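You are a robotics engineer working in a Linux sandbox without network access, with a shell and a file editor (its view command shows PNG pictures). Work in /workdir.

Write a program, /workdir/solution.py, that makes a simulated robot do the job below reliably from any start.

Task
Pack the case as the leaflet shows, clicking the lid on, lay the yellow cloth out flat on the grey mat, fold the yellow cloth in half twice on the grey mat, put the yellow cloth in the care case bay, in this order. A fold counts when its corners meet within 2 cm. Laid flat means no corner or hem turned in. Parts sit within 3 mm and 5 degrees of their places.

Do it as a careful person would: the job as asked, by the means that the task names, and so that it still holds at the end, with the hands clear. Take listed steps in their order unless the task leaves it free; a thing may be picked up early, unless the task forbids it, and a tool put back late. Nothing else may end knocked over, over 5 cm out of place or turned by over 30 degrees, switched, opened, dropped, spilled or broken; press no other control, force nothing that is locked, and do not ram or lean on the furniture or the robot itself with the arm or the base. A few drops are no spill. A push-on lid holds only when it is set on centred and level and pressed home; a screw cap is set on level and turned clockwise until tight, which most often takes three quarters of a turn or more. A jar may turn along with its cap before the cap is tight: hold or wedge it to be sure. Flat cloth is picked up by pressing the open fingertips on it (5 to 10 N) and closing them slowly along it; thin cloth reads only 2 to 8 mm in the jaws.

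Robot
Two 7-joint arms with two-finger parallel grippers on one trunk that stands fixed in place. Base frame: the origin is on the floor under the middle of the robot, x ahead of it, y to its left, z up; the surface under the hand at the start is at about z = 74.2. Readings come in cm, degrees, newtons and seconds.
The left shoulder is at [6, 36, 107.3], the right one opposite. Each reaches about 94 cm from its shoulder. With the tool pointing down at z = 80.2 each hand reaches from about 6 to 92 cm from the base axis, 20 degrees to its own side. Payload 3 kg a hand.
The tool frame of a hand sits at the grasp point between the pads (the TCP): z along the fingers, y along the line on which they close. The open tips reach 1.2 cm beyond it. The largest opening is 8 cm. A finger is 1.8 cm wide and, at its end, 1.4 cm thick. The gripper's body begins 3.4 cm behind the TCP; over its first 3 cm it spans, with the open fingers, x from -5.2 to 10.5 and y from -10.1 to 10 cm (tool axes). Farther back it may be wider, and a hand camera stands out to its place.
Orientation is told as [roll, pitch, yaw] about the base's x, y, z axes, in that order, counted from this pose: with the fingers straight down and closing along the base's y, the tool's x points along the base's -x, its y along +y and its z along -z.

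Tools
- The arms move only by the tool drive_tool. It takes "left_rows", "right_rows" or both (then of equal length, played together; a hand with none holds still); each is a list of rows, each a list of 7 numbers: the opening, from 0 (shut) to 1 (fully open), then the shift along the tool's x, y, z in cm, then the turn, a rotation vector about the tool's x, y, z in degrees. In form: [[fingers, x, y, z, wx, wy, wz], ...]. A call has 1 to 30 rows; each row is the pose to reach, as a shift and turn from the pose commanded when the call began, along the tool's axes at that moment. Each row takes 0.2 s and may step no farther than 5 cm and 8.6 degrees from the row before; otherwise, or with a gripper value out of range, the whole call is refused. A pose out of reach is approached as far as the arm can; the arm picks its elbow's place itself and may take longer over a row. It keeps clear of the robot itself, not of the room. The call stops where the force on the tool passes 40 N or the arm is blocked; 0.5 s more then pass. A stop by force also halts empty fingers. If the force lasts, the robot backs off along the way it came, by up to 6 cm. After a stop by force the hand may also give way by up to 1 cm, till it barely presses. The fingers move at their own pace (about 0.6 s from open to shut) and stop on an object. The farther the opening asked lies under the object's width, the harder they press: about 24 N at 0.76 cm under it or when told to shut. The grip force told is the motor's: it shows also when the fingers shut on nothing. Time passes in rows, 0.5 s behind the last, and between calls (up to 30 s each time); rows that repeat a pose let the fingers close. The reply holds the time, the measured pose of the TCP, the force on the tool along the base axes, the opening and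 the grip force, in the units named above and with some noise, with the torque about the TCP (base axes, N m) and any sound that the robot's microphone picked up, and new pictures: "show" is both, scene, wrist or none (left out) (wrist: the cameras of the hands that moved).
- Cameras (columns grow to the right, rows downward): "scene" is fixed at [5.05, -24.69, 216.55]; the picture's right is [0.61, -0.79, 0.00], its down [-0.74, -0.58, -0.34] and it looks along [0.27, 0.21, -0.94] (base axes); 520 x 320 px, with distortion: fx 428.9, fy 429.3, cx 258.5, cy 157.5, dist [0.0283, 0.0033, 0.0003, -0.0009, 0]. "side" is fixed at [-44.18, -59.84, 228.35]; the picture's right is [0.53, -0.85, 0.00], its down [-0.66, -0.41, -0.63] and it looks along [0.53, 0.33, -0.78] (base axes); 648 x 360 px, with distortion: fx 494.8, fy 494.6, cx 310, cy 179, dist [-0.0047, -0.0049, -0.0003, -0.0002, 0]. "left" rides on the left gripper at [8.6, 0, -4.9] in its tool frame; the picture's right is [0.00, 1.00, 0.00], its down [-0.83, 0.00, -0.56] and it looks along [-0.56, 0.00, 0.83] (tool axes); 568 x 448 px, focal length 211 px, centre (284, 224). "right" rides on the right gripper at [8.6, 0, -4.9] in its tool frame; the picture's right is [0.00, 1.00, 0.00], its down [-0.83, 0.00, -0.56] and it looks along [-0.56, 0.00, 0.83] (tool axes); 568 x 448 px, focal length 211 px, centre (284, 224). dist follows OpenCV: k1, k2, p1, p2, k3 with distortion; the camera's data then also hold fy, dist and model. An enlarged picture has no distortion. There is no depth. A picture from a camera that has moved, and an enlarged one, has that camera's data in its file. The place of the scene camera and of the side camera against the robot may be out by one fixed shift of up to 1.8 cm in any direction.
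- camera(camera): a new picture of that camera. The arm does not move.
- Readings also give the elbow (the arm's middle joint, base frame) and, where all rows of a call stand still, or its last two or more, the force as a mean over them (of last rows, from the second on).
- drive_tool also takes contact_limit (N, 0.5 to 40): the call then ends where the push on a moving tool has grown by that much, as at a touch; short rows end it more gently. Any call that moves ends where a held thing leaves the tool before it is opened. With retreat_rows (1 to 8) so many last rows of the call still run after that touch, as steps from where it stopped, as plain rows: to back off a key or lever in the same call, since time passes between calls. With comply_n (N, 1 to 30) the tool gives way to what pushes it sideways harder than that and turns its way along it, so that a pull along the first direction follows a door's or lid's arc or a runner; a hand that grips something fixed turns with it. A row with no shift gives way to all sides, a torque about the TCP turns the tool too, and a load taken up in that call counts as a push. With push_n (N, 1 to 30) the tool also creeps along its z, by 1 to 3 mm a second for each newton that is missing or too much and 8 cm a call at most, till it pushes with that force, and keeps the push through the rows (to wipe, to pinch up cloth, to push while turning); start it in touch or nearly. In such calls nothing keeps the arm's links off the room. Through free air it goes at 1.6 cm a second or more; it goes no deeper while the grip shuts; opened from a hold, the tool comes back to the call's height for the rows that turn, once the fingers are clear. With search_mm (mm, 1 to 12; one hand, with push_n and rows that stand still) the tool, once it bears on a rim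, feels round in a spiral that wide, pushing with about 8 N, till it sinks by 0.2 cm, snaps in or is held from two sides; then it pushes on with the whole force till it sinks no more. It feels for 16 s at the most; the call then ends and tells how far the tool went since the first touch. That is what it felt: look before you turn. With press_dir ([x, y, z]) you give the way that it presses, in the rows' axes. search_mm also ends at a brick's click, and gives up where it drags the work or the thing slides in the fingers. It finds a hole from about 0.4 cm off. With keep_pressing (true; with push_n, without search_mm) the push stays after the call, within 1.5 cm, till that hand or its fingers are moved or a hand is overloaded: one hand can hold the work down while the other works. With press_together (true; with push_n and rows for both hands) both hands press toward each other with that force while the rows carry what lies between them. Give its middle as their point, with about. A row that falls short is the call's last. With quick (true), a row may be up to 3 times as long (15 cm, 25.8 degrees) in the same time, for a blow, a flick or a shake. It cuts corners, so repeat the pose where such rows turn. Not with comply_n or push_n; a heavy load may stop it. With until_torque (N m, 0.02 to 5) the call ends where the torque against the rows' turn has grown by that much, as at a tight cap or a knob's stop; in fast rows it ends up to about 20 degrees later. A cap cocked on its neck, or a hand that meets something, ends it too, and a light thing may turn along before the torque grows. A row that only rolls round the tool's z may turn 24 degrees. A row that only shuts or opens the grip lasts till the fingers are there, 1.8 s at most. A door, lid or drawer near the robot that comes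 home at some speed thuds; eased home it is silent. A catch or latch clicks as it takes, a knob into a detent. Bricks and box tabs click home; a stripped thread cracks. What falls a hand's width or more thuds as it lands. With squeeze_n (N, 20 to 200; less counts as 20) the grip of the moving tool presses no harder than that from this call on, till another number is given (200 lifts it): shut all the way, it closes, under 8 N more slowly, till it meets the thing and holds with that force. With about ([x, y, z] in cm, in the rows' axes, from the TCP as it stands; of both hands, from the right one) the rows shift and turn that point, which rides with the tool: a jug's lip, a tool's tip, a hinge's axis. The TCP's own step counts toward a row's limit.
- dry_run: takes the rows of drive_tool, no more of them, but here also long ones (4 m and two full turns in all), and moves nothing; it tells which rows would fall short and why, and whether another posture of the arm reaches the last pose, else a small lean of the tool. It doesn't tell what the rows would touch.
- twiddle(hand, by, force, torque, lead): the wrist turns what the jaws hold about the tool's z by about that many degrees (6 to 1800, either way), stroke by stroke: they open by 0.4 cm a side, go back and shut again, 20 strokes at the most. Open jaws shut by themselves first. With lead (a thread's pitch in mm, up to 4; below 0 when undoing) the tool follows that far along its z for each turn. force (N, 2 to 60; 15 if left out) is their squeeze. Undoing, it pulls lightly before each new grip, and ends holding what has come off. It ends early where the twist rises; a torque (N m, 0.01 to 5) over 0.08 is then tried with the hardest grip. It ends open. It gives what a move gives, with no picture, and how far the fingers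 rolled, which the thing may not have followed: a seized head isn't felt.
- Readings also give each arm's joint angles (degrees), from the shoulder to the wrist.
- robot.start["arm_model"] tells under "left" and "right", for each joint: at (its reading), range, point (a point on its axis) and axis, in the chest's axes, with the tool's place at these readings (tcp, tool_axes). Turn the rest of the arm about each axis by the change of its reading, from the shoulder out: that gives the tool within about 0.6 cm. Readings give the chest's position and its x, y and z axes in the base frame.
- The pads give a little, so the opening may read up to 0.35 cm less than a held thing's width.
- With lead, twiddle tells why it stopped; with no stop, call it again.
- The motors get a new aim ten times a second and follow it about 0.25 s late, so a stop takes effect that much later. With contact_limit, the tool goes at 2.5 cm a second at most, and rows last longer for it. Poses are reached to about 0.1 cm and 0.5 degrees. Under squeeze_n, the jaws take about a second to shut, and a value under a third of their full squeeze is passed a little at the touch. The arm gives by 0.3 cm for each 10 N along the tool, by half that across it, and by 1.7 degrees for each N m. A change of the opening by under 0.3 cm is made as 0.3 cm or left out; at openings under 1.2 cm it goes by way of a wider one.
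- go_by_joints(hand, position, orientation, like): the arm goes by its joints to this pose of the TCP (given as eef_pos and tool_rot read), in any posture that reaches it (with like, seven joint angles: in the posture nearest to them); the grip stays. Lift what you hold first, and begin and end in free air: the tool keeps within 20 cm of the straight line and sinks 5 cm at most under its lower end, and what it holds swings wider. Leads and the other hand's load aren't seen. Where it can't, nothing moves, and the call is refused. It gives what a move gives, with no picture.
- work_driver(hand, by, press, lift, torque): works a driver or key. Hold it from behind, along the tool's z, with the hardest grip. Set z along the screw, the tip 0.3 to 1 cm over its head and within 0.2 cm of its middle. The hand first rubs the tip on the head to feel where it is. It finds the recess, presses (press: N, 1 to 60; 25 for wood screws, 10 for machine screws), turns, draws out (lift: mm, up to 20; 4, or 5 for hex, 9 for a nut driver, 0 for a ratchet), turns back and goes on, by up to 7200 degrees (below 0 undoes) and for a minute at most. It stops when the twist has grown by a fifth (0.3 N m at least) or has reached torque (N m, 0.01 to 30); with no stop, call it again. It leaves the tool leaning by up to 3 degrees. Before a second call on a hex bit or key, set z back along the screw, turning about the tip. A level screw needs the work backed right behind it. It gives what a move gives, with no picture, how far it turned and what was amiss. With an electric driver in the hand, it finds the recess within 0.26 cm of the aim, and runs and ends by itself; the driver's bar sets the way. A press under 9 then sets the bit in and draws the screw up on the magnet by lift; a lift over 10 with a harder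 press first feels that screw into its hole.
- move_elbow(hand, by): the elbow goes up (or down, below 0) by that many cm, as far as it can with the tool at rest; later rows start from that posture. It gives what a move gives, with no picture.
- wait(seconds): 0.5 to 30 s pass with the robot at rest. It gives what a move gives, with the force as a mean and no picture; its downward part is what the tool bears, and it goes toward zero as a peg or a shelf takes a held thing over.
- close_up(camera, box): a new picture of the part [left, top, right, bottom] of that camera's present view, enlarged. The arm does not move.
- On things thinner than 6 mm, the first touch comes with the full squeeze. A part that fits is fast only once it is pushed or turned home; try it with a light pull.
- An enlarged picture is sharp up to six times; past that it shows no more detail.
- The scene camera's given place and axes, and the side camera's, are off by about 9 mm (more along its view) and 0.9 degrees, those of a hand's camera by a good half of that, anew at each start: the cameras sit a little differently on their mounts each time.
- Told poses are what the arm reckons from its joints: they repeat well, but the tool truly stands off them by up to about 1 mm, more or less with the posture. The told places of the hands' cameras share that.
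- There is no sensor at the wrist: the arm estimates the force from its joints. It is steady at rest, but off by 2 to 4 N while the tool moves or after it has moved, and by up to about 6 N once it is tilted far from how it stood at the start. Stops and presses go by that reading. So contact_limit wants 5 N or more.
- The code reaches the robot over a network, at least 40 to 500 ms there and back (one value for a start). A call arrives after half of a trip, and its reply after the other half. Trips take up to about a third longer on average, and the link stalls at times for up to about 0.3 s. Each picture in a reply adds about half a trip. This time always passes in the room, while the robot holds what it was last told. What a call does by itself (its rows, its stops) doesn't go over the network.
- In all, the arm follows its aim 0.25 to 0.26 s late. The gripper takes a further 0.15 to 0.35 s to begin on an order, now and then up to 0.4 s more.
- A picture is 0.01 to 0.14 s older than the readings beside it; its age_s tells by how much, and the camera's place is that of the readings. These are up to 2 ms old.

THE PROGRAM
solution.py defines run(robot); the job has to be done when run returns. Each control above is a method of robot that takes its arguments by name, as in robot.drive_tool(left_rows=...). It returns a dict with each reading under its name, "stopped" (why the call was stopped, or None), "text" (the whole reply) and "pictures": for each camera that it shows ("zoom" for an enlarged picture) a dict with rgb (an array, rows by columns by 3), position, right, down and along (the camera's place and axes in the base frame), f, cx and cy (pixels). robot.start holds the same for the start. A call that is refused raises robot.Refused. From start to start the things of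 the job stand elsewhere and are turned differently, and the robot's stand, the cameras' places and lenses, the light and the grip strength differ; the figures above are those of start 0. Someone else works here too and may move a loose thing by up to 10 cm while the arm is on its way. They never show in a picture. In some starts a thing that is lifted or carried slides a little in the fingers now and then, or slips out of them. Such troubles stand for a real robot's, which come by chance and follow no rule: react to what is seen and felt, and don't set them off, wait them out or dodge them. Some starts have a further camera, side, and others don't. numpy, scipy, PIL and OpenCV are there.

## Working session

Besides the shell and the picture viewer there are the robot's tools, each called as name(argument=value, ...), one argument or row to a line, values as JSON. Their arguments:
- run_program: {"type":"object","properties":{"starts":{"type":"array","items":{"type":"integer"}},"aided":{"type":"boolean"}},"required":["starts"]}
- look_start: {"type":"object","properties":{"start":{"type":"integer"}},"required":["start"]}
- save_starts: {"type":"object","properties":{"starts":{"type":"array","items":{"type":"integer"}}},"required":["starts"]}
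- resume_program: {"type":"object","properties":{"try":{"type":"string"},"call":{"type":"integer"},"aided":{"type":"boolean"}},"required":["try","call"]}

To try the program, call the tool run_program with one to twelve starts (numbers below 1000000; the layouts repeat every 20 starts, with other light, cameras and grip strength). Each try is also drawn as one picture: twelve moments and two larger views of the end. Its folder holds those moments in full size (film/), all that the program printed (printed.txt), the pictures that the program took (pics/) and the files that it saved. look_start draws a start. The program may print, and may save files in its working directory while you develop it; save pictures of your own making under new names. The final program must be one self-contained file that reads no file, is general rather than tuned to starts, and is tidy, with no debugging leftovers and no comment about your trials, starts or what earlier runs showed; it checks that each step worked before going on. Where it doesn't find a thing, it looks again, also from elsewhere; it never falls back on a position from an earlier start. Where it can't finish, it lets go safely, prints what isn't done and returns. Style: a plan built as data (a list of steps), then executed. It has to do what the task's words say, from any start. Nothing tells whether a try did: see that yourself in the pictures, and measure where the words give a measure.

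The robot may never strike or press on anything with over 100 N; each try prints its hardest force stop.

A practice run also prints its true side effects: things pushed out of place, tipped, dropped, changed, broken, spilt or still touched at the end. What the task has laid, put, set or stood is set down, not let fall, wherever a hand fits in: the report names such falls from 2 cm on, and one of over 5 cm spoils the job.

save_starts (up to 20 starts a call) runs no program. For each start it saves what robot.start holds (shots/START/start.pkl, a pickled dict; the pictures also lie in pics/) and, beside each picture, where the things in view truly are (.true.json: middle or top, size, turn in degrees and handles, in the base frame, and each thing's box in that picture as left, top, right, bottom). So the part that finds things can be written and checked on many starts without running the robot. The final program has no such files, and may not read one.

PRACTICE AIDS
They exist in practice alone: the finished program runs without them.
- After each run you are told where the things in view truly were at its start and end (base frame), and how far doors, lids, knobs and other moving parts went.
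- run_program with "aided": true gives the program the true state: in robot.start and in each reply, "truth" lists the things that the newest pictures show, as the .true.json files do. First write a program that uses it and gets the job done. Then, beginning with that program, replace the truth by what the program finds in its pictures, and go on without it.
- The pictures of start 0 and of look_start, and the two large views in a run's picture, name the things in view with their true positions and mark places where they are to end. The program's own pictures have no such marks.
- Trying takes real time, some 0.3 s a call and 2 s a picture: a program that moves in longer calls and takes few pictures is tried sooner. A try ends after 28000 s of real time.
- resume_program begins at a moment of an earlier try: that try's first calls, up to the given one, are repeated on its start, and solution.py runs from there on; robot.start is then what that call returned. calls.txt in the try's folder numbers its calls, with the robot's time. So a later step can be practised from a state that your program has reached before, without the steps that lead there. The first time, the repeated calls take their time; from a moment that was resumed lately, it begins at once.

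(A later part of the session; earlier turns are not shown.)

View /workdir/runs/103_start60/shots.png

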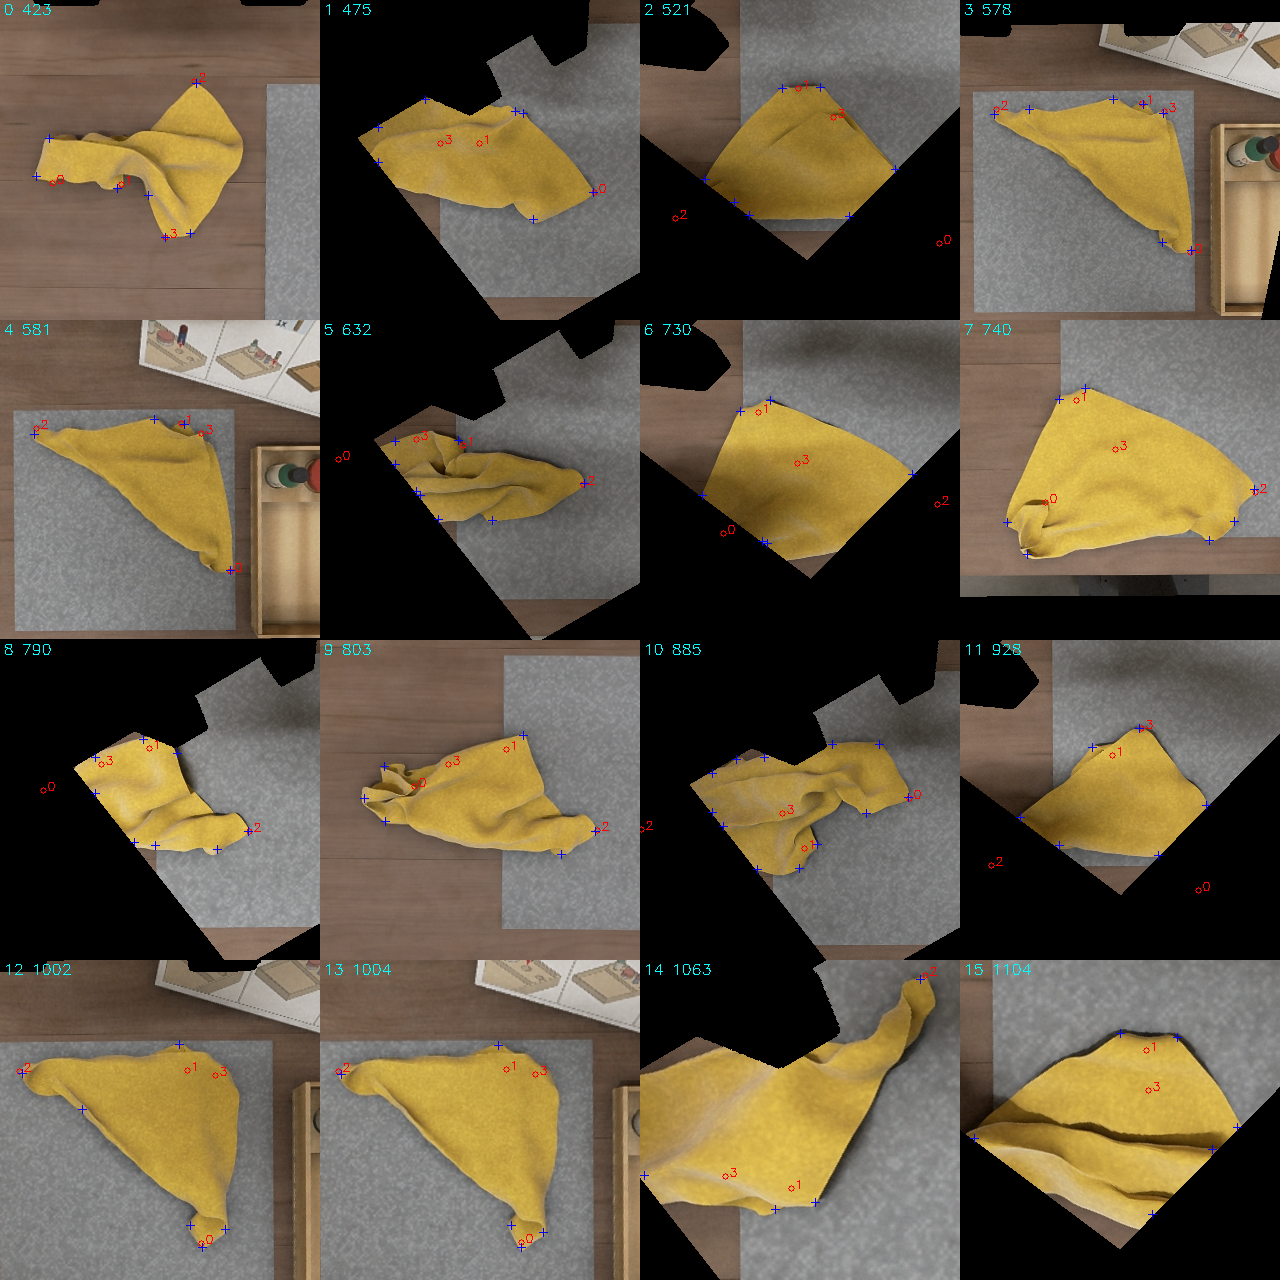

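```bash
cd /workdir && wc -l src/* && cat dev/mkfull.sh dev/mk.sh && cat src/s70_spread.py
```

```text
    22 src/s00_head.py
   236 src/s10_geom.py
   296 src/s20_parts.py
   133 src/s30_cloth.py
   216 src/s40_rig.py
   179 src/s45_bench.py
   433 src/s50_pack.py
   209 src/s60_cloth_hands.py
   350 src/s70_spread.py
   188 src/s80_fold.py
    50 src/s90_plan.py
  2312 total
#!/bin/bash
cd /workdir; cat src/s[0-9]*.py dev/devhead.py dev/chead.py ${1:-dev/full.py} > solution.py; python3 -m py_compile solution.py; date
#!/bin/bash
# development build: sources + logging + an experiment's run()
cd /workdir; cat src/s[0-8]*.py dev/devhead.py dev/chead.py $1 > solution.py; python3 -m py_compile solution.py; date
# ---------------------------------------------------------------- the job: laying the cloth out flat

INSET = 2.4  # how far from its tip a corner is pinched
# Ways to pinch a corner: (inset, opening, turn of the jaws from closing along the diagonal).
PINCHES = ((INSET, GATHER, 0.0), (3.0, 4.4, -45.0), (3.0, 4.6, 0.0), (3.4, 4.6, -90.0), (3.0, 4.4, 45.0))
ROOM_FOR_TWO = -21.0  # right of this y, the left hand does not fit in before the right one


@dataclass
class Hem:
    """A side of the cloth's outline: its end for each hand, the way along x that it faces when held, and its flaw."""
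    ends: dict
    way: int
    flaw: float

    @property
    def askew(self):
        return wrap(bearing(self.ends["left"].xy - self.ends["right"].xy) - 90)

    def outward(self, hand):
        """The bearing in which this hand's corner points."""
        return self.askew + bearing([self.way, SIDE[hand]])


class Spreader:
    """Opens the cloth up and lays it out on the mat.

    Cloth that is drawn over the table trails its farthest corner, flat and alone. That gives one corner;
    held there and near the opposite one, it trails a neighbouring one. Held by two neighbours, it is laid out and smoothed.
    """

    def __init__(self, draper):
        self.draper, self.bench, self.rig = draper, draper.bench, draper.rig
        self.chance = np.random.default_rng(0)
        self.setbacks = 0
        self.twist = {"left": -90.0, "right": 90.0}  # each hand's yaw less the bearing in which the held corner points

    @property
    def middle(self):
        """Where the middle of the flat cloth belongs: on the mat, a little away from the case."""
        return self.bench.mat.world(0.0, 1.2)

    @property
    def open_ground(self):
        """A place beside the case and before the leaflet that both hands reach well."""
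        x, y = self.bench.mat.origin
        return np.array([np.clip(50, x - 10, x + 4), np.clip(-2, y + 10, y + 20)])

    # judging

    def lies_flat(self, outline):
        """Whether the outline is a square on the mat, with whole corners and straight hems."""
        corners = outline.corners()
        pairs = list(zip(corners, corners[1:] + corners[:1]))
        sides = [np.linalg.norm(a.xy - b.xy) for a, b in pairs]
        bends = [outline.bend(a, b) for a, b in pairs]
        out = np.abs(self.bench.mat.local([corner.xy for corner in corners])).max()
        note("flat?", outline.area, np.array(sides), np.array([c.flaw for c in corners]), np.array(bends), out)
        return (outline.whole and outline.area > 0.98 * CLOTH_SIDE ** 2 and min(sides) > CLOTH_SIDE - 1.5
                and max(corner.flaw for corner in corners) < 2 and max(bends) < 1 and out < MAT_SIDE / 2 - 0.1)

    @staticmethod
    def hems(outline):
        """The right, far, left and near side. One that is straight and of full length, with a clean corner, has little flaw."""
        corners, hems = outline.corners(), []
        for first, second in zip(corners, corners[1:] + corners[:1]):
            way = 1 if (second.xy - first.xy) @ heading(135) > 0 else -1
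            right, left = (first, second)[::way]
            flaw = (min(first.flaw, second.flaw) + max(first.flaw, second.flaw) / 5 + outline.bend(first, second) / 3
                    + abs(np.linalg.norm(first.xy - second.xy) - CLOTH_SIDE + 1) / 6)
            hems.append(Hem({"left": left, "right": right}, way, flaw))
        return hems

    def can_take(self, hem):
        left, right = (hem.ends[hand].xy[1] for hand in HANDS)
        return ((left > right + 15 or left > max(right - 7, ROOM_FOR_TWO))
                and all(self.pinches(hand, hem.ends[hand].xy, hem.outward(hand)) for hand in HANDS))

    def ears(self, outline):
        """The corners that fall short as seen from outside: (hand, place, shortfall, whether it does so from above too)."""
        box, z, found = outline.box(), self.bench.mat_top + 0.15, []
        for signs in np.array([(-1, -1), (1, -1), (1, 1), (-1, 1)]):
            hand = "left" if signs[1] > 0 else "right"
            guess = box.world(*signs * (outline.size() / 2 - 0.4))
            picture = self.bench.view(hand, at(guess, z), 24, -90 * SIDE[hand], 0, 10)
            apex, short = Outline(picture, guess, z, 11).apex(Frame(guess, box.yaw), signs)
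            if short > 0.9: show_top(picture, apex, 'ear %.1f' % short, 8, marks=[apex])
            note("curl", apex, short, true_corner(apex))
            if short > 1.2:
                found.append((hand, apex, short, outline.apex(Frame(guess, box.yaw), signs)[1] > 0.8))
        return found

    # steps

    def pinches(self, hand, tip, outward, later=None):
        """The ways in which the hand can pinch a tip that points along the bearing `outward`: (pose, opening).

        The jaws stand so that the wrist is at ease when the tip points along the bearing `later`.
        """
        later = 70 * SIDE[hand] if later is None else later
        at_ease = self.rig.easy_yaw(hand, self.middle + [0, 12 * SIDE[hand]])
        ways = []
        for inset, opening, swing in PINCHES:
            xy = tip - inset * heading(outward)
            twists = sorted((SIDE[hand] * swing + side for side in (-90, 90)), key=lambda twist: abs(wrap(later + twist - at_ease)))
            yaws = self.rig.wrist_yaw(hand, xy, outward + np.array(twists))
            ways += [(self.draper.touching(hand, xy, yaw), opening) for yaw in yaws if self.draper.can_touch(hand, xy, yaw)][:1]
        return [way for way in ways if not self.draper.straddles(*way)] or ways

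    def take(self, hand, tip, outward, later=None, skip=0, on_outline=True):
        """Pinches the cloth by a tip. Flat cloth may slide under a finger, so it tries one way after the other."""
        for attempt in range(skip, 4 + skip):
            ways = self.pinches(hand, tip, outward, later)
            if not ways:
                break
            touch, opening = ways[attempt % len(ways)]
            self.twist[hand] = touch[3] - outward
            note("   take", hand, wrap(self.twist[hand]), true_corner(tip))
            if self.draper.pinch({hand: touch}, opening):
                return True
            self.draper.release([hand], 2.0)
            if on_outline:
                tip = self.find_again(hand, tip, outward)
        return False

    def find_again(self, hand, tip, outward):
        """Where a tip lies after a pinch has shifted it, as the hand above it sees it."""
        z = self.bench.floor_at(tip) + 0.3
        try:
            points = Outline(self.rig.look(hand, at(tip, z), 9), tip, z, 10).points
        except Trouble:
            return tip
        near = points[np.linalg.norm(points - tip, axis=1) < 4.0]
        return near[np.argmax(near @ heading(outward))] if len(near) else tip

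    def take_likeliest_corner(self, outline):
        """Pinches the tip of the heap that looks most like a corner, with the left hand if that reaches it."""
        tips = [(min(tip.flaw, 3.0), tip.xy, bearing(-tip.inward)) for tip in outline.tips()] + [(4.0, outline.centre, 0.0)]
        choices = [(flaw + self.chance.uniform(0, self.setbacks) + 10 * (hand == "right"), hand, xy, outward)
                   for flaw, xy, outward in tips for hand in HANDS if self.pinches(hand, xy, outward)]
        if not choices:
            raise Trouble("the cloth lies out of reach")
        return self.take(*min(choices, key=lambda choice: choice[0])[1:], skip=1)

    def yaw_for(self, hand, xy, outward):
        """The yaw at which the held corner points along the bearing `outward`, or else against it."""
        yaw = self.rig.wrist_yaw(hand, xy, outward + self.twist[hand])
        return yaw if abs(yaw - self.rig.easy_yaw(hand, xy)) < 130 else self.rig.wrist_yaw(hand, xy, yaw, 180)

    def trail_out(self, hand):
        """Hangs the cloth from one hand and lays it along the open ground, toward the left."""
        draper = self.draper
        end = self.open_ground + [0, 24 if hand == "left" else 20]
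        yaw = self.yaw_for(hand, end, 90.0) if hand == "left" else 60.0
        self.bench.give_room(hand, end - [0, 45 * (hand == "left")])
        start = self.rig.pose(hand)
        draper.last_seen = start[:2]
        if not draper.carry({hand: draper.aloft(hand, start[:2], max(start[2] - self.bench.mat_top, 30), start[3])}):
            return False
        draper.last_seen = self.open_ground + [0, 10]
        return (draper.drape(lambda short, height: {hand: draper.aloft(hand, end - [0, short], height, yaw)}, 40, 5, 4.0)
                and draper.carry({hand: draper.aloft(hand, end - [0, 2.5], 3.5, yaw, 20.0 * (hand == "left"))}))

    @staticmethod
    def trailing_corner(outline, way):
        """The point that reaches farthest along the bearing `way`, and the bearing in which it points."""
        tip = outline.tip(int(np.argmax(outline.points @ heading(way))))
        note("trailing", tip.xy, tip.angle, tip.crooked, true_corner(tip.xy))
        return tip.xy, way + np.clip(wrap(bearing(-tip.inward) - way), -50, 50)

    def look_behind(self, expected, yaw):
        """The outline of the trailing end, as the free right hand sees it; None if there is no cloth."""
        try:
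            return self.draper.outline_from("right", expected, 27, 17, yaw)
        except Trouble:
            return None

    def take_across(self):
        """With the cloth in one hand: gets a corner into the left hand, and a hem near the opposite corner into the right."""
        draper, rig = self.draper, self.rig
        for _ in range(4):
            hand, = self.bench.holding
            if not self.trail_out(hand):
                return False
            outline = self.look_behind(self.open_ground - [0, 11], 30) if hand == "left" else None
            if outline:
                corner, outward = self.trailing_corner(outline, -90)
                note("   length", np.linalg.norm(corner - rig.pose("left")[:2]))
                if 28.7 < np.linalg.norm(corner - rig.pose("left")[:2]) < 37:
                    hems = [outline.edge(outline.stretch(outline.nearest(corner), way, way)[0], 2.5) for way in (-6.5, 6.5)]
                    hem, inward = max(hems, key=lambda side: side[1][1])
                    outward += wrap(bearing(-inward) - outward) / 2
                    return self.take("right", hem + 1.6 * inward + INSET * heading(outward), outward, on_outline=False)
            draper.release()
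            if not self.take("left", *self.trailing_corner(draper.survey(), -90)):
                return False
        return False

    def take_neighbour(self):
        """Lays the cloth down toward the robot, and moves the right hand's hold to the corner that then trails."""
        draper, rig = self.draper, self.rig
        span = np.linalg.norm((rig.pose("left") - rig.pose("right"))[:2]) + 0.5
        end = np.array([max(self.bench.mat.origin[0] - 16, 33), self.open_ground[1]])
        if not self.lay(end, -1, span, 25.0, 3.0, 0.0):
            return False
        draper.release(["right"])
        if not draper.carry({"left": draper.aloft("left", rig.pose("left")[:2] + [1.0, -1.0], 3.0, rig.pose("left")[3], 12.0)}):
            return False
        outline = self.look_behind(end + [19, -3], 45)
        if not outline:
            return False
        corner, outward = self.trailing_corner(outline, 0)
        note("   apart", np.linalg.norm(corner - rig.pose("left")[:2]))
        return 19 < np.linalg.norm(corner - rig.pose("left")[:2]) < 30 and self.take("right", corner, outward, skip=1)

    def lay(self, end, way, span, length, drag, toe):
        """Hangs the cloth between both hands, turns it to face along x and lays it down, the hands ending beside `end`.

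        `toe` is how far the held corners point ahead rather than sideways.
        """
        draper, splay = self.draper, 7.0
        now = {hand: self.rig.pose(hand) for hand in HANDS}
        ends = {hand: end + [0, SIDE[hand] * span / 2] for hand in HANDS}
        yaws = {hand: self.yaw_for(hand, ends[hand], SIDE[hand] * (90 - toe * way)) for hand in HANDS}
        middle, askew = (now["left"] + now["right"])[:2] / 2, wrap(bearing(now["left"] - now["right"]) - 90)

        def turned(part):
            centre = middle + part * (end - [way * (length + drag - 2.2), 0] - middle)
            return {hand: draper.aloft(hand, centre + SIDE[hand] * span / 2 * heading(90 + (1 - part) * askew),
                                       18 + np.sqrt(part) * (length - 14.5), now[hand][3] + part * (yaws[hand] - now[hand][3]), splay)
                    for hand in HANDS}

        def station(short, height):
            return {hand: draper.aloft(hand, ends[hand] - [way * short, 0], height, yaws[hand], splay * (height > 4)) for hand in HANDS}

        draper.last_seen = end - [way * length / 2, 0]
        parts = np.linspace(0, 1, 1 + int(abs(askew) / 30), endpoint=False)
        return draper.carry(*map(turned, parts)) and draper.drape(station, length, drag)

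    def lay_out(self, middle, way, span):
        """Lays the cloth, held by two neighbouring corners, out around this place."""
        return self.lay(middle + [13.0 if way > 0 else -13.5, 0], way, span, CLOTH_SIDE - 2.0, 4.5, 45.0)

    def open_up(self, outline):
        """From any heap to the cloth lying roughly open, where both hands get at all its hems. False if a step fails."""
        return (self.take_likeliest_corner(outline) and self.take_across() and self.take_neighbour()
                and self.lay_out(np.maximum(self.middle, [0, ROOM_FOR_TWO + 13.5]), 1, 22.7))

    def lay_again(self, hem, way):
        """Takes the cloth by the corners of one hem and lays it out on the mat; against the hem's own way, it turns over."""
        if not all(self.take(hand, hem.ends[hand].xy, hem.outward(hand), bearing([way, SIDE[hand]])) for hand in HANDS):
            return False
        return self.lay_out(self.middle, way, max(np.linalg.norm((self.rig.pose("left") - self.rig.pose("right"))[:2]) - 0.5, 22.0))

    def smooth(self, hem, beyond, inset=1.9):
        """Draws the corners of one hem apart, and to `beyond` past their places. The opposite hem unrolls behind."""
        way = hem.way
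        ends = {hand: self.middle + (CLOTH_SIDE / 2 - inset) * np.array([way, SIDE[hand]]) + [way * beyond, 0.3 * SIDE[hand]]
                for hand in HANDS}
        starts = {hand: tip.xy - inset * np.array([way, SIDE[hand]]) for hand, tip in hem.ends.items()}
        for hand in HANDS:
            ends[hand][0] = way * max(way * ends[hand][0], way * starts[hand][0] + 1.0)
        pitch = {hand: max((self.rig.lean(hand, xy[hand], 0.0) for xy in (starts, ends)), key=abs) for hand in HANDS}
        self.draper.slide({hand: self.draper.touching(hand, starts[hand], 0.0, pitch[hand]) for hand in HANDS}, ends)
        self.draper.last_seen = self.middle

    def mend(self, hand, apex, short, tucked, outward):
        """Opens out a corner, with the jaws in line with its diagonal."""
        rig, spot = self.rig, apex - 1.5 * outward
        yaws = [yaw for yaw in rig.wrist_yaw(hand, apex, bearing(outward) + np.array([-90, 90])) if self.draper.can_touch(hand, spot, yaw)]
        if yaws and short < 4.5:
            yaw = min(yaws, key=lambda yaw: abs(yaw - rig.easy_yaw(hand, apex)))
            (self.untuck if tucked else self.uncurl)(hand, apex, short, outward, yaw, rig.lean(hand, spot, yaw))
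        cloth_note("   mended %s" % tucked)

    def untuck(self, hand, apex, short, outward, yaw, pitch):
        """Rubs a corner that is tucked under inward, so that the mat holds its tip back and it unrolls, and out again."""
        start = apex - (short - 0.3) * outward
        self.draper.slide({hand: self.draper.touching(hand, start, yaw, pitch)},
                          {hand: start - (2 * short + 1.5) * outward}, {hand: start})

    def uncurl(self, hand, apex, short, outward, yaw, pitch):
        """Sweeps a corner that stands up outward, and bends it back."""
        draper, rig = self.draper, self.rig
        start, end = (draper.touching(hand, apex - inset * outward, yaw, pitch) + pose((0, 0), 0.4)
                      for inset in (3.6 + 2 * max(short, 1.7), 2.3))
        rig.opening[hand] = 3.4
        self.bench.give_room(hand, start)
        if self.bench.fly(hand, raised(start, self.bench.table + 5)):
            rig.go(hand, start, end, step=0.8, rest=1)
            rig.play({hand: [rig.pose(hand)] * 5}, push_n=4)
            rig.close_along([hand], [*np.linspace(3.4, 1.3, 5), 0.7, 0.7, 0.7], push_n=7)
            rig.close_along([hand], [*np.linspace(1.3, 3.6, 5), 3.6, 3.6], push_n=7)
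            draper.rise([hand], 6.0, step=2.5)

    def put_down(self):
        """After a step that failed: lays down what is still held, and lets go."""
        if len(self.bench.holding) == 1 and self.rig.pose(*self.bench.holding)[2] > self.bench.table + 6:
            self.trail_out(*self.bench.holding)
        self.draper.release()

    def finish(self):
        """Smooths cloth that lies roughly open on the mat. True once it lies flat."""
        draper = self.draper
        way, smoothed, uncurled = 0, 0, 0
        while True:
            outline = draper.survey()
            share = outline.area / CLOTH_SIDE ** 2
            _, far, _, near = hems = self.hems(outline)
            cloth_note("spread"); note("   hem", np.array([h.flaw for h in hems]), share, smoothed, uncurled)
            if (share < min(0.82 + 0.03 * smoothed, 0.93) or abs(outline.box().yaw) > 20
                    or (np.abs(outline.centre - self.middle) > [8, 4]).any()):
                return False
            nearly_flat = smoothed > 1 and share > 0.97
            ears = self.ears(outline) if nearly_flat else []
            if nearly_flat and not ears and self.lies_flat(outline):
                return True
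            if ears and uncurled < 2:
                for hand, apex, short, tucked in ears:
                    self.mend(hand, apex, short, tucked, unit(apex - outline.centre))
                uncurled += 1
            elif smoothed < 5:
                way = -way or min(far, near, key=lambda hem: hem.flaw).way
                self.smooth(far if way > 0 else near, 3.0 if not smoothed or ears or share < 0.955 else 0.0)
                smoothed, uncurled = smoothed + 1, min(uncurled, 1)
            else:
                return False

    def spread(self):
        """Lays the cloth out flat on the mat."""
        laid_again = 0
        for _ in range(7):
            self.put_down()
            if self.finish():
                return
            outline = self.draper.outline
            share = outline.area / CLOTH_SIDE ** 2
            hems = [hem for hem in self.hems(outline) if hem.flaw < 2.4 and self.can_take(hem)]
            if hems and share > 0.42 and laid_again < 3:
                hem = min(hems, key=lambda hem: hem.flaw + abs(hem.askew) / 200)
                tucked_under = share > 0.96 and np.linalg.norm(outline.centre - self.middle) < 4
                note("lay again", hem.askew, hem.way, hem.flaw, tucked_under)
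                laid_again, done = laid_again + 1, self.lay_again(hem, -hem.way if tucked_under else hem.way)
            else:
                note("open up")
                laid_again, done = 0, self.open_up(outline)
            if not done: note("step failed")
            self.setbacks += not done
        raise Trouble("the cloth could not be laid out flat")
```

```bash
cd /workdir && cat src/s60_cloth_hands.py src/s80_fold.py
```

```text
# ---------------------------------------------------------------- the job: handling cloth

CLOTH_SIDE = 29.4
GATHER = 5.0  # opening from which the fingers gather flat cloth


def tilted(place, axis, degrees):
    """The pose leant about a level axis through the TCP."""
    axes = turn(degrees * at(axis, 0.0)) @ attitude(*place[3:])
    roll, pitch, yaw = Rotation.from_matrix(axes @ attitude()).as_euler("xyz", degrees=True)
    return pose(place, place[2], place[3] + wrap(yaw - place[3]), pitch, roll)


class Draper:
    """Looks at the cloth, and pinches, slides, carries and lays it."""

    def __init__(self, bench):
        self.bench, self.rig = bench, bench.rig
        self.last_seen = None  # where to look for the cloth first
        self.outline = None    # as of the last survey
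        self.slack = 0.0       # how much closer together than planned the hands carry it, after it was drawn taut

    # looking

    def outline_from(self, hand, centre, height, radius, yaw=0.0, pitch=24.0):
        bench = self.bench
        picture = bench.view(hand, at(centre, bench.table), height, yaw, pitch, radius, straight_down=True)
        outline = Outline(picture, centre, bench.floor_at(centre) + 0.2, radius + 10)
        shown(picture, outline)
        return outline

    def survey(self, radius=26.0):
        """The cloth's whole outline, from right above it."""
        bench = self.bench
        others = [bench.mat.world(2.0, left) for left in (30, 0, -28)]
        centre = others.pop(0) if self.last_seen is None else self.last_seen
        outline = None
        for attempt in range(7):
            hand = "left" if centre[1] > bench.mat.origin[1] + 12 else "right"
            try:
                outline = self.outline_from(hand, centre, 43, radius, -40 * SIDE[hand] * (attempt // 2 % 2), 18.0)
            except Trouble:
                if not others:
                    break
                centre = others.pop(0)
            else:
                if outline.whole and np.linalg.norm(outline.centre - centre) < 7:
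                    break
                centre = outline.centre
            radius = 36.0
        if outline is None:
            raise Trouble("the cloth was not found")
        self.last_seen, self.outline = outline.centre, outline
        return outline

    # poses

    def aloft(self, hand, xy, height, yaw, splay=0.0):
        """The pose this high over the mat, as upright as the arm's reach allows, or splayed to the hand's own side."""
        z = self.bench.mat_top + height
        place = tilted(pose(xy, z, yaw), (-SIDE[hand], 0.0), splay)
        wrist = place[:3] - WRIST * attitude(*place[3:])[:, 2]
        outward = wrist[:2] - self.rig.shoulder[hand]
        distance = np.linalg.norm(outward)
        reach = np.sqrt((REACH + 1) ** 2 - max(wrist[2] - self.rig.shoulder_height, 12) ** 2)
        lean = np.arcsin(np.clip((np.clip(distance, NEAREST, reach) - distance) / WRIST, -0.8, 0.8))
        return tilted(place, left_of(unit(outward)), np.degrees(lean))

    def touching(self, hand, xy, yaw, pitch=None):
        """The pose with both fingertips on the surface at xy; by default as upright as the arm's reach allows."""
        pitch = np.clip(self.rig.lean(hand, xy, yaw), -30, 35) if pitch is None else pitch
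        slant = np.radians(pitch)
        return pose(xy, self.bench.floor_at(xy) + TIP * np.cos(slant) + 0.9 * abs(np.sin(slant)), yaw, pitch)

    def can_touch(self, hand, xy, yaw):
        """Whether the hand gets there, clear of the case's walls and of the parts in it."""
        bench, rig = self.bench, self.rig
        here = Frame(np.asarray(xy[:2]), yaw)
        ahead, aside = np.abs(here.local(bench.case_walls())).T
        near = [min(gap_to_box(here.local(foot), part.radius, (-3.6, 3.6), (-10.1, 10.1)),
                    gap_to_box(here.local(foot), part.radius, (-10.5, 5.2), (-3.5, 3.5)))
                for part, foot in bench.feet.items() if foot[2] + part.height > bench.floor_at(xy) + 4.2]
        return (-30 < rig.lean(hand, xy, yaw) < 35 and abs(yaw - rig.easy_yaw(hand, xy)) < 150 and min(near, default=9) > 0.2
                and not np.any((ahead < 1.5) & (aside < GATHER / 2 + 2.2)))

    def straddles(self, touch, opening):
        """Whether the edge of the mat runs between the fingers, where they would snag on it."""
        tips = Frame(touch[:2], touch[3]).world(np.array([-0.9, 0.9, -0.9, 0.9]), (opening / 2 + 1.4) * np.array([-1, -1, 1, 1]))
        return len(set(np.abs(self.bench.mat.local(tips)).max(1) < MAT_SIDE / 2)) > 1

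    # handling

    def press(self, touches, opening):
        """Sets the fingertips down in these poses, lightly. False if a hand does not get there."""
        bench, rig = self.bench, self.rig
        for hand, touch in touches.items():
            rig.opening[hand] = opening
            hover = raised(touch, bench.table + 12)
            if np.abs(rig.pose(hand) - hover)[[0, 1, 3]].max() > 8:
                if len(touches) == 1:
                    bench.give_room(hand, hover)
                else:
                    hover = self.aloft(hand, touch[:2] + [0, 8 * SIDE[hand]], 12, touch[3])
                bench.fly(hand, hover)
        for hand, touch in touches.items():
            rig.go(hand, raised(touch, rig.pose(hand)[2]), raised(touch, touch[2] + 1.8))
        if any(np.linalg.norm((rig.pose(hand) - touch)[:3]) > 4.5 for hand, touch in touches.items()):
            note("press: not there")
            return False
        rig.move({hand: [raised(touch, touch[2] + 0.35)] for hand, touch in touches.items()}, step=0.3, rest=1, contact_limit=8)
        rig.play({hand: [rig.pose(hand)] * 5 for hand in touches}, push_n=4)
        note("press", *[(hand[0], touch[[0, 1, 3, 4]], (rig.pose(hand) - touch)[:3], rig.force(hand)[2]) for hand, touch in touches.items()])
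        return True

    def rise(self, hands, by, **options):
        self.rig.move({hand: [raised(self.rig.pose(hand), self.rig.pose(hand)[2] + by)] for hand in hands}, **options)

    def step_aside(self, hands):
        for hand in sorted(hands, key=SIDE.get):
            self.rig.go(hand, self.rig.pose(hand) + pose((0, 14 * SIDE[hand]), 6))

    def holds(self):
        """Whether the cloth is still in all hands that had it."""
        lost = {hand for hand in self.bench.holding if self.rig.width(hand) < 0.1}
        if lost:
            note("CLOTH LOST", lost, [self.rig.pose(hand)[:3] for hand in lost])
            self.rig.set_opening(lost, 2.0)
        self.bench.holding -= lost
        return not lost

    def pinch(self, touches, opening=GATHER, anchor=np.zeros(2), push=7, least=None):
        """Presses the open fingertips on the cloth and closes them along it. True if all these hands then hold it.

        The finger toward a unit `anchor` keeps its place, and the other one does the gathering; a longer one draws it that way.
        `least` gives, for hands that need several layers, the thickness that shows that they have them.
        """
        rig = self.rig
        if not self.press(touches, opening):
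            return False
        rig.close_along(touches, [*np.linspace(opening, 1.3, max(7, int(1.5 * opening))), 1.3, 1.3], anchor, push_n=push)
        dev_gathered(self, touches, opening)
        for hand in touches:
            rig.opening[hand] = 0.0
        rig.move({hand: [rig.pose(hand) + pose(0.45 * anchor / max(np.linalg.norm(anchor), 1), 0.12)] for hand in touches}, rest=4)
        self.rise(touches, 0.8, step=1.0, rest=2)
        rig.play({hand: [rig.pose(hand)] * 2 for hand in touches})
        note("pinch", [(hand, rig.width(hand)) for hand in touches]); cloth_note("   pinched")
        self.bench.holding |= set(touches)
        return self.holds() and all(rig.width(hand) > (least or {}).get(hand, 0.13) for hand in touches)

    def unpinch(self, opening=GATHER):
        """Undoes a pinch on the spot: the fingertips smooth the gathered cloth out again."""
        hands = list(self.bench.holding)
        if hands:
            self.rise(hands, -0.8, step=0.4)
            self.rig.close_along(hands, [*np.linspace(1.3, opening, 7), opening], push_n=5)
            self.release(hands, opening)

    def slide(self, touches, *strokes, opening=0.0):
        """Presses the fingertips on the cloth and draws its top layer along; each stroke gives the places to go to."""
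        rig = self.rig
        if not self.press(touches, opening):
            return
        for ends in strokes:
            for _ in range(2):
                if not rig.move({hand: [np.r_[ends[hand], rig.pose(hand)[2:]]] for hand in touches}, step=0.7, rest=1, push_n=5):
                    break
        self.rise(touches, 6.0, step=2.5)

    def carry(self, *stations, step=3.0):
        """Takes the hands that hold the cloth through these stations. False once one of them has lost it."""
        for station in stations:
            middle = np.mean(list(station.values()), 0)
            for _ in range(3):
                paths = {hand: [place + pose(self.slack / 2 * unit((middle - place)[:2]), 0.0) if len(station) > 1 else place]
                         for hand, place in station.items()}
                stopped = self.rig.move(paths, step=step, smooth=True, rest=1)
                if not self.holds():
                    return False
                if not stopped:
                    break
                self.slack += 2.0 * ("force" in stopped)
        return True

    def drape(self, station, length, drag=3.0, low=TIP + 1.0):
        """Lets the cloth hang, and lays it down trailing behind the hands.

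        `station(short, height)` gives the hands' poses that far short of where they end.
        `length` is how far the cloth hangs below the TCP.
        """
        run = length - 2.2 + drag
        if not self.carry(station(run, length + 3.5)):
            return False
        self.rig.play({hand: [self.rig.pose(hand)] * 3 for hand in self.bench.holding})
        cloth_note("   hung"); note("   ", [(self.rig.width(h), self.rig.force(h)) for h in self.bench.holding])
        return self.carry(station(run - 2.0, length), station(4.0, low + 3.0), station(0.0, low), step=2.5)

    def release(self, hands=None, opening=4.0):
        hands = list(self.bench.holding if hands is None else hands)
        high = {hand: [raised(self.rig.pose(hand), self.bench.table + 4)] for hand in hands
                if self.rig.pose(hand)[2] > self.bench.table + 5}
        if high:
            self.rig.move(high, step=2.5, rest=1)
        if hands:
            self.rig.set_opening(hands, opening)
            self.bench.holding -= set(hands)
            self.rise(hands, 8.0, step=2.0)
        self.slack = 0.0


# ---------------------------------------------------------------- the job: folding and stowing the cloth

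SPLAY = {"left": 28.0, "right": 8.0}    # for the second fold the hands lean outward, and press with the heels of their fingertips
COVER = {"left": 0.05, "right": -0.8}   # how far these stand within the strip's edges; the folded edge spreads when pressed
WIDE_GATHER = 7.0                       # two layers are stiffer than one, and need more room to buckle


class Folder:
    """Folds the cloth by lifting it along its middle line and laying it down with both halves trailing."""

    def __init__(self, draper):
        self.draper, self.bench, self.rig = draper, draper.bench, draper.rig

    def measure(self, size, less, more, fill):
        """The cloth's outline, which has to be a full rectangle of about this size along x and y."""
        outline = self.draper.survey(max(size) / 2 + 6)
        excess = outline.size() - size
        dims(outline, "measure")
        note("   excess", excess, outline.area / np.prod(outline.size()))
        if not (outline.whole and -less < excess.min() and excess.max() < more and outline.area > fill * np.prod(outline.size())):
            raise Trouble("the corners of the cloth do not meet")
        return outline

    def carry(self, stations, step):
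        """Takes the cloth through these stations in one sweep."""
        self.rig.move({hand: [station[hand] for station in stations] for hand in stations[0]}, step=step, smooth=True, rest=2)
        if not self.draper.holds():
            raise Trouble("the cloth slipped out of the fingers")

    def hoist(self, height, splay):
        """The station straight above the hands."""
        return {hand: self.draper.aloft(hand, self.rig.pose(hand)[:2], height, self.rig.pose(hand)[3], splay[hand]) for hand in HANDS}

    def topple(self, way, by, opening):
        """Loosens the pinched ridge, tips it over along `way` so that the fold lies flat, and lets go."""
        hands = list(self.bench.holding)
        self.rig.close_along(hands, [0.9] * 3)
        self.rig.move({hand: [self.rig.pose(hand) + pose(by * way, 0.0)] for hand in hands}, step=1.0, smooth=True, rest=2)
        cloth_note("   toppled")
        self.draper.release(opening=opening)

    def fold_line(self, end, way, yaws, splay):
        """Gives `station(short, height)`: the hands' poses with the line between them that far short of `end`."""
        apart = (self.rig.pose("left") - self.rig.pose("right"))[:2]
        offset = left_of(way) * np.sign(apart @ left_of(way)) * np.linalg.norm(apart) / 2
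        self.draper.last_seen = end - way * CLOTH_SIDE / 4
        return lambda short, height: {
            hand: self.draper.aloft(hand, end - short * way + SIDE[hand] * offset, height, yaws[hand], splay[hand])
            for hand in HANDS}

    def fold_once(self):
        """Folds the flat cloth to a strip that runs along x, open to the left."""
        draper, outline = self.draper, self.draper.outline
        near_right, far_right, far_left, near_left = (corner.xy for corner in outline.corners())
        touches = {}
        for hand, ends in (("left", near_right + near_left), ("right", far_right + far_left)):
            edge, inward = outline.edge(ends / 2)
            touches[hand] = draper.touching(hand, edge + 1.3 * inward, wrap(bearing(inward), 180))
        if not draper.pinch(touches):
            draper.unpinch()
            raise Trouble("the cloth could not be pinched")
        level = dict.fromkeys(HANDS, 0.0)
        station = self.fold_line(self.bench.mat.world(0.0, -2.5), heading(-90), level, level)
        if not (draper.carry(station(CLOTH_SIDE / 3, 10.0)) and draper.drape(station, CLOTH_SIDE / 2)):
            raise Trouble("the cloth slipped out of the fingers")
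        cloth_note("   laid")
        draper.release()
        draper.step_aside(HANDS)
        self.measure([CLOTH_SIDE, CLOTH_SIDE / 2], 0.8, 1.5, 0.9)

    def edge_from_close(self, hand, xy, inward):
        """The exact place of the strip's edge next to xy, and the picture that shows it."""
        z = self.bench.mat_top + 0.15
        picture = self.bench.view(hand, at(xy, z), 13, bearing(inward), 10, 6, straight_down=True)
        show_top(picture, xy, 'edge', 5)
        return Outline(picture, xy, z, 8).edge(xy)[0], picture

    def bare_lower_hem(self, hem, inward, enough):
        """Fingertips drag only the layer that they touch, so the upper hem is slid a little off the lower one."""
        draper = self.draper
        spring, bared, shift = 0.3, 0.0, 0.0
        for attempt in range(4):
            before, (hem, picture) = hem, self.edge_from_close("left", hem, inward)
            seen = bared_width(picture, hem, inward, self.bench.mat_top + 0.15)
            bared = max(bared + shift - spring - (hem - before) @ inward, 0.0) if seen is None else seen
            if not attempt and seen is None:
                bared = 0.0
            cloth_note("   bared %.2f %.2f" % (shift, bared))
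            if bared > enough or attempt == 3:
                break
            shift, start = enough + 0.2 - bared + spring + 0.25 * (not bared), hem + (2.6 + bared) * inward
            draper.slide({"left": draper.touching("left", start, bearing(inward))}, {"left": start + shift * inward}, opening=GATHER)
        return hem

    def pinch_strip(self, outline):
        """Pinches both layers at either end of the strip's short middle line."""
        draper = self.draper
        _, _, far_left, near_left = (corner.xy for corner in outline.corners())
        lead = unit(near_left - far_left)  # the far half comes to lie lowest, and takes the longer way round the fold
        hem, inward = outline.edge((near_left + far_left) / 2 + 0.42 * lead)
        back, across = outline.edge(hem + CLOTH_SIDE / 2 * left_of(lead) + 0.1 * lead)
        for enough in (0.58, 0.95):
            hem = self.bare_lower_hem(hem, inward, enough)
            back, _ = self.edge_from_close("right", back, across)
            draper.step_aside(["right"])
            touches = {}
            for hand, edge, way in (("left", hem, inward), ("right", back, across)):
                slant = np.radians(SPLAY[hand])
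                heel = 0.9 * np.cos(slant) - TIP * np.sin(slant)
                touches[hand] = draper.touching(hand, edge + (COVER[hand] + heel) * way, bearing(way), -SPLAY[hand])
            if draper.pinch(touches, WIDE_GATHER, push=8, least={"left": 0.26}):
                return
            draper.unpinch(WIDE_GATHER)
            draper.step_aside(HANDS)
        raise Trouble("the strip could not be pinched")

    def fold_again(self):
        """Folds the strip to a packet that is open toward the robot and to the left."""
        self.pinch_strip(self.draper.outline)
        x, y = self.bench.mat.origin
        ahead, aside = self.rig.shoulder["right"]
        end = np.clip(x + 4, 52, ahead + np.sqrt((REACH - 1.5) ** 2 - (y + 7 - aside) ** 2) - 3.0)
        station = self.fold_line(np.array([end, y + 7]), heading(0), {"left": -90, "right": 90}, SPLAY)
        hang, drag = 13.2, min(8.0, end - 47)
        self.carry([self.hoist(hang + 4, SPLAY)], 2.0)
        self.carry([station(hang + drag, hang + 4)], 2.5)
        cloth_note("   hung")
        self.carry([station(hang * (1 - np.sin(angle)) + drag * (1 - 2 * angle / np.pi), 2.4 + (hang - 2.4) * np.cos(angle))
                    for angle in np.radians(np.arange(0, 91, 15))], 2.0)
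        cloth_note("   laid")
        self.topple(heading(0), 3.0, 4.0)
        dev_packet(self)
        self.measure([CLOTH_SIDE / 2] * 2, 1.0, 1.4, 0.93)

    def pinch_spine(self, outline):
        """Pinches all four layers at the middle of the second fold. Gives the bearing in which that edge faces, or None.

        The inner finger draws the top layer away from the fold, which then curls up instead of buckling.
        """
        opening = 3.5
        _, far_right, far_left, _ = (corner.xy for corner in outline.corners())
        edge, inward = outline.edge((far_right + far_left) / 2)
        touch = self.draper.touching("right", edge + 1.25 * inward, self.rig.wrist_yaw("right", edge, bearing(inward) - 90))
        if self.draper.pinch({"right": tilted(touch, left_of(inward), -3.0)}, opening, 1.6 * inward, 5, {"right": 0.22}):
            return bearing(left_of(far_right - far_left))
        self.draper.release(["right"], opening)
        return None

    def tow(self, facing):
        """Draws the packet round over the mat, across the wall of the case and into the bay, always spine first."""
        case, start = self.bench.case, self.rig.pose("right")
        entry = case.yaw - 90

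        def bend(xy, first, last, radius):
            centre = xy + radius * heading(first + 90)
            return [(centre - radius * heading(way + 90), way) for way in np.linspace(first, last, int(abs(last - first) / 10) + 2)]

        def station(xy, way):
            height = np.interp(case.local(xy)[1], [-4.5, 2, 8, 15, 23], [2.8, 5.6, 7.5, 7.5, 2.4])
            return {"right": self.draper.aloft("right", xy, height, start[3] + way - facing)}

        across = entry - 62
        about = bend(start[:2], facing, across, -4.0)
        excess = case.local(bend(about[-1][0], across, entry, 6.0)[-1][0])[0] - BAY_MIDDLE
        back = bend(about[-1][0] + max(excess, 0) / np.sin(np.radians(entry - across)) * heading(across), across, entry, 6.0)
        inside = [(case.world(BAY_MIDDLE, left), entry) for left in np.linspace(case.local(back[-1][0])[1], -4.5, 13)[1:]]
        for leg in (about, back, inside):
            self.draper.last_seen = leg[-1][0] - 6 * heading(leg[-1][1])
            self.carry([station(*place) for place in leg], 1.5)
            cloth_note("   towed")
        self.topple(heading(entry), 2.0, 2.0)

    def stow(self):
        """Puts the packet into the bay, and sees that it lies there as it was folded."""
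        self.bench.follow_case()
        for _ in range(3):
            facing = self.pinch_spine(self.measure([CLOTH_SIDE / 2] * 2, 1.2, 1.5, 0.92))
            if facing is not None:
                break
        else:
            raise Trouble("the folded cloth could not be pinched")
        self.tow(facing)
        ahead, left = self.bench.case.local(self.measure([CLOTH_SIDE / 2] * 2, 1.4, 1.6, 0.91).points).T
        note("in bay", ahead.min(), ahead.max(), left.min(), left.max())
        if ahead.min() < -CASE_LENGTH / 2 or ahead.max() > RACK_EDGE + 0.5 or np.abs(left).max() > CASE_WIDTH / 2:
            raise Trouble("the cloth does not lie within the bay")
```

```bash
cd /workdir && cat src/s90_plan.py dev/g0.py dev/g2.py dev/full.py
```

```text
# ---------------------------------------------------------------- the plan

SETBACKS_ALLOWED = 6


@dataclass
class Step:
    """One step of the job. Its action checks its own result and raises Trouble if that is not right."""
    goal: str
    action: Callable
    back_to: str = None  # the goal of the step from which the work is then taken up again


def make_plan(bench):
    packer, draper = Packer(bench), Draper(bench)
    spreader, folder = Spreader(draper), Folder(draper)
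    lay_flat = "lay the cloth out flat on the mat"
    return [
        Step("find the mat and calibrate the cameras", bench.get_bearings),
        Step("find the case", bench.locate_case),
        Step("find the parts", packer.survey),
        *(Step(f"pack the {part.name}", partial(packer.pack, part)) for part in PARTS),
        Step(lay_flat, spreader.spread, lay_flat),
        Step("fold the cloth in half", folder.fold_once, lay_flat),
        Step("fold the cloth in half again", folder.fold_again, lay_flat),
        Step("put the cloth in the bay", folder.stow, lay_flat),
    ]


def run(robot):
    bench = Bench(robot)
    plan = make_plan(bench)
    goals = [step.goal for step in plan]
    index, setbacks = 0, 0
    while index < len(plan):
        step = plan[index]
        try:
            step.action()
            note("DONE", step.goal); dev_step(bench, step)
            index += 1
        except (Trouble, robot.Refused) as trouble:
            print(f"Could not {step.goal}: {trouble}.")
            note("TROUBLE", step.goal, trouble)
            setbacks += 1
            if step.back_to is None or setbacks > SETBACKS_ALLOWED:
                break
            index = goals.index(step.back_to)
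    bench.let_go()
    print("Not done: " + "; ".join(goals[index:]) + "." if goals[index:] else "The job is done.")
TRY='103_start62'
def low_look(b,hand,xy,yaw,tag):
    b.view(hand,at(xy,b.mat_top),13,yaw,38,5); hand_snap(hand,tag,at(xy,b.mat_top+.3),4.5)
def begin(robot):
    bench=restore(robot); dr=Draper(bench); sp=Spreader(dr); dr.last_seen=sp.middle
    return bench,dr,sp,bench.rig
def sm(sp,way,beyond,inset=1.9):
    o=sp.draper.survey(); _,far,_,near=sp.hems(o); cloth_note('before smooth')
    sp.smooth(far if way>0 else near,beyond,inset); cloth_note('smoothed %d %.1f'%(way,beyond))
TRY='103_start62'
def low_look(b,hand,xy,yaw,tag):
    b.view(hand,at(xy,b.mat_top),13,yaw,38,5); hand_snap(hand,tag,at(xy,b.mat_top+.3),4.5)
def begin(robot):
    bench=restore(robot); dr=Draper(bench); sp=Spreader(dr); dr.last_seen=sp.middle
    return bench,dr,sp,bench.rig
def sm(sp,way,beyond,inset=1.9):
    o=sp.draper.survey(); _,far,_,near=sp.hems(o); cloth_note('before smooth')
    sp.smooth(far if way>0 else near,beyond,inset); cloth_note('smoothed %d %.1f'%(way,beyond))
def shove(sp,way,to):
    dr=sp.draper; o=dr.survey(); box=o.box(); half=o.size()/2
    starts={h:box.world(way*(half[0]-6.5),SIDE[h]*(half[1]-2.4)) for h in HANDS}
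    shift=sp.bench.mat.origin[0]+way*to-(box.origin[0]+way*half[0])
    ends={h:starts[h]+[shift,0] for h in HANDS}
    pitch = {hand: max((sp.rig.lean(hand, xy[hand], 0.0) for xy in (starts, ends)), key=abs) for hand in HANDS}
    dr.slide({hand: dr.touching(hand, starts[hand], 0.0, pitch[hand]) for hand in HANDS}, ends); cloth_note('shoved')
def run(robot):
    bench,dr,sp,rig=begin(robot)
    dr.release(); cloth_note('released')
    sm(sp,-1,3.0); sm(sp,1,0.0)
    shove(sp,1,22.0)
    o=dr.survey(); c=o.corners()[2].xy
    low_look(bench,'left',c,-100,'beyond')
    sm(sp,-1,0.0)
    o=dr.survey(); c=o.corners()[2].xy
    low_look(bench,'left',c,-100,'back'); cloth_note('end')
CAP=[1e9]
def dev_step(bench,step):
    if step.goal.endswith('brush'):
        pickle.dump({'table':bench.table,'mat':bench.mat.__dict__,'case':bench.case.__dict__,'mount':bench.rig.mount,'grey':bench.rig.grey},open('bench.pkl','wb'))
        note('PACKED'); CAP[0]=bench.rig.state['clock']+LIMIT
    elif 'cloth' in step.goal: cloth_note('STATE')
    if 'flat' in step.goal: note('FLAT size'); CAP[0]=max(CAP[0],bench.rig.state['clock']+300)
_fin=Spreader.finish
def _f(self):
    if self.rig.state['clock']>CAP[0] or self.rig.state['clock']>HARD: raise Trouble('time cap')
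    return _fin(self)
Spreader.finish=_f
LIMIT=600; HARD=1250
```

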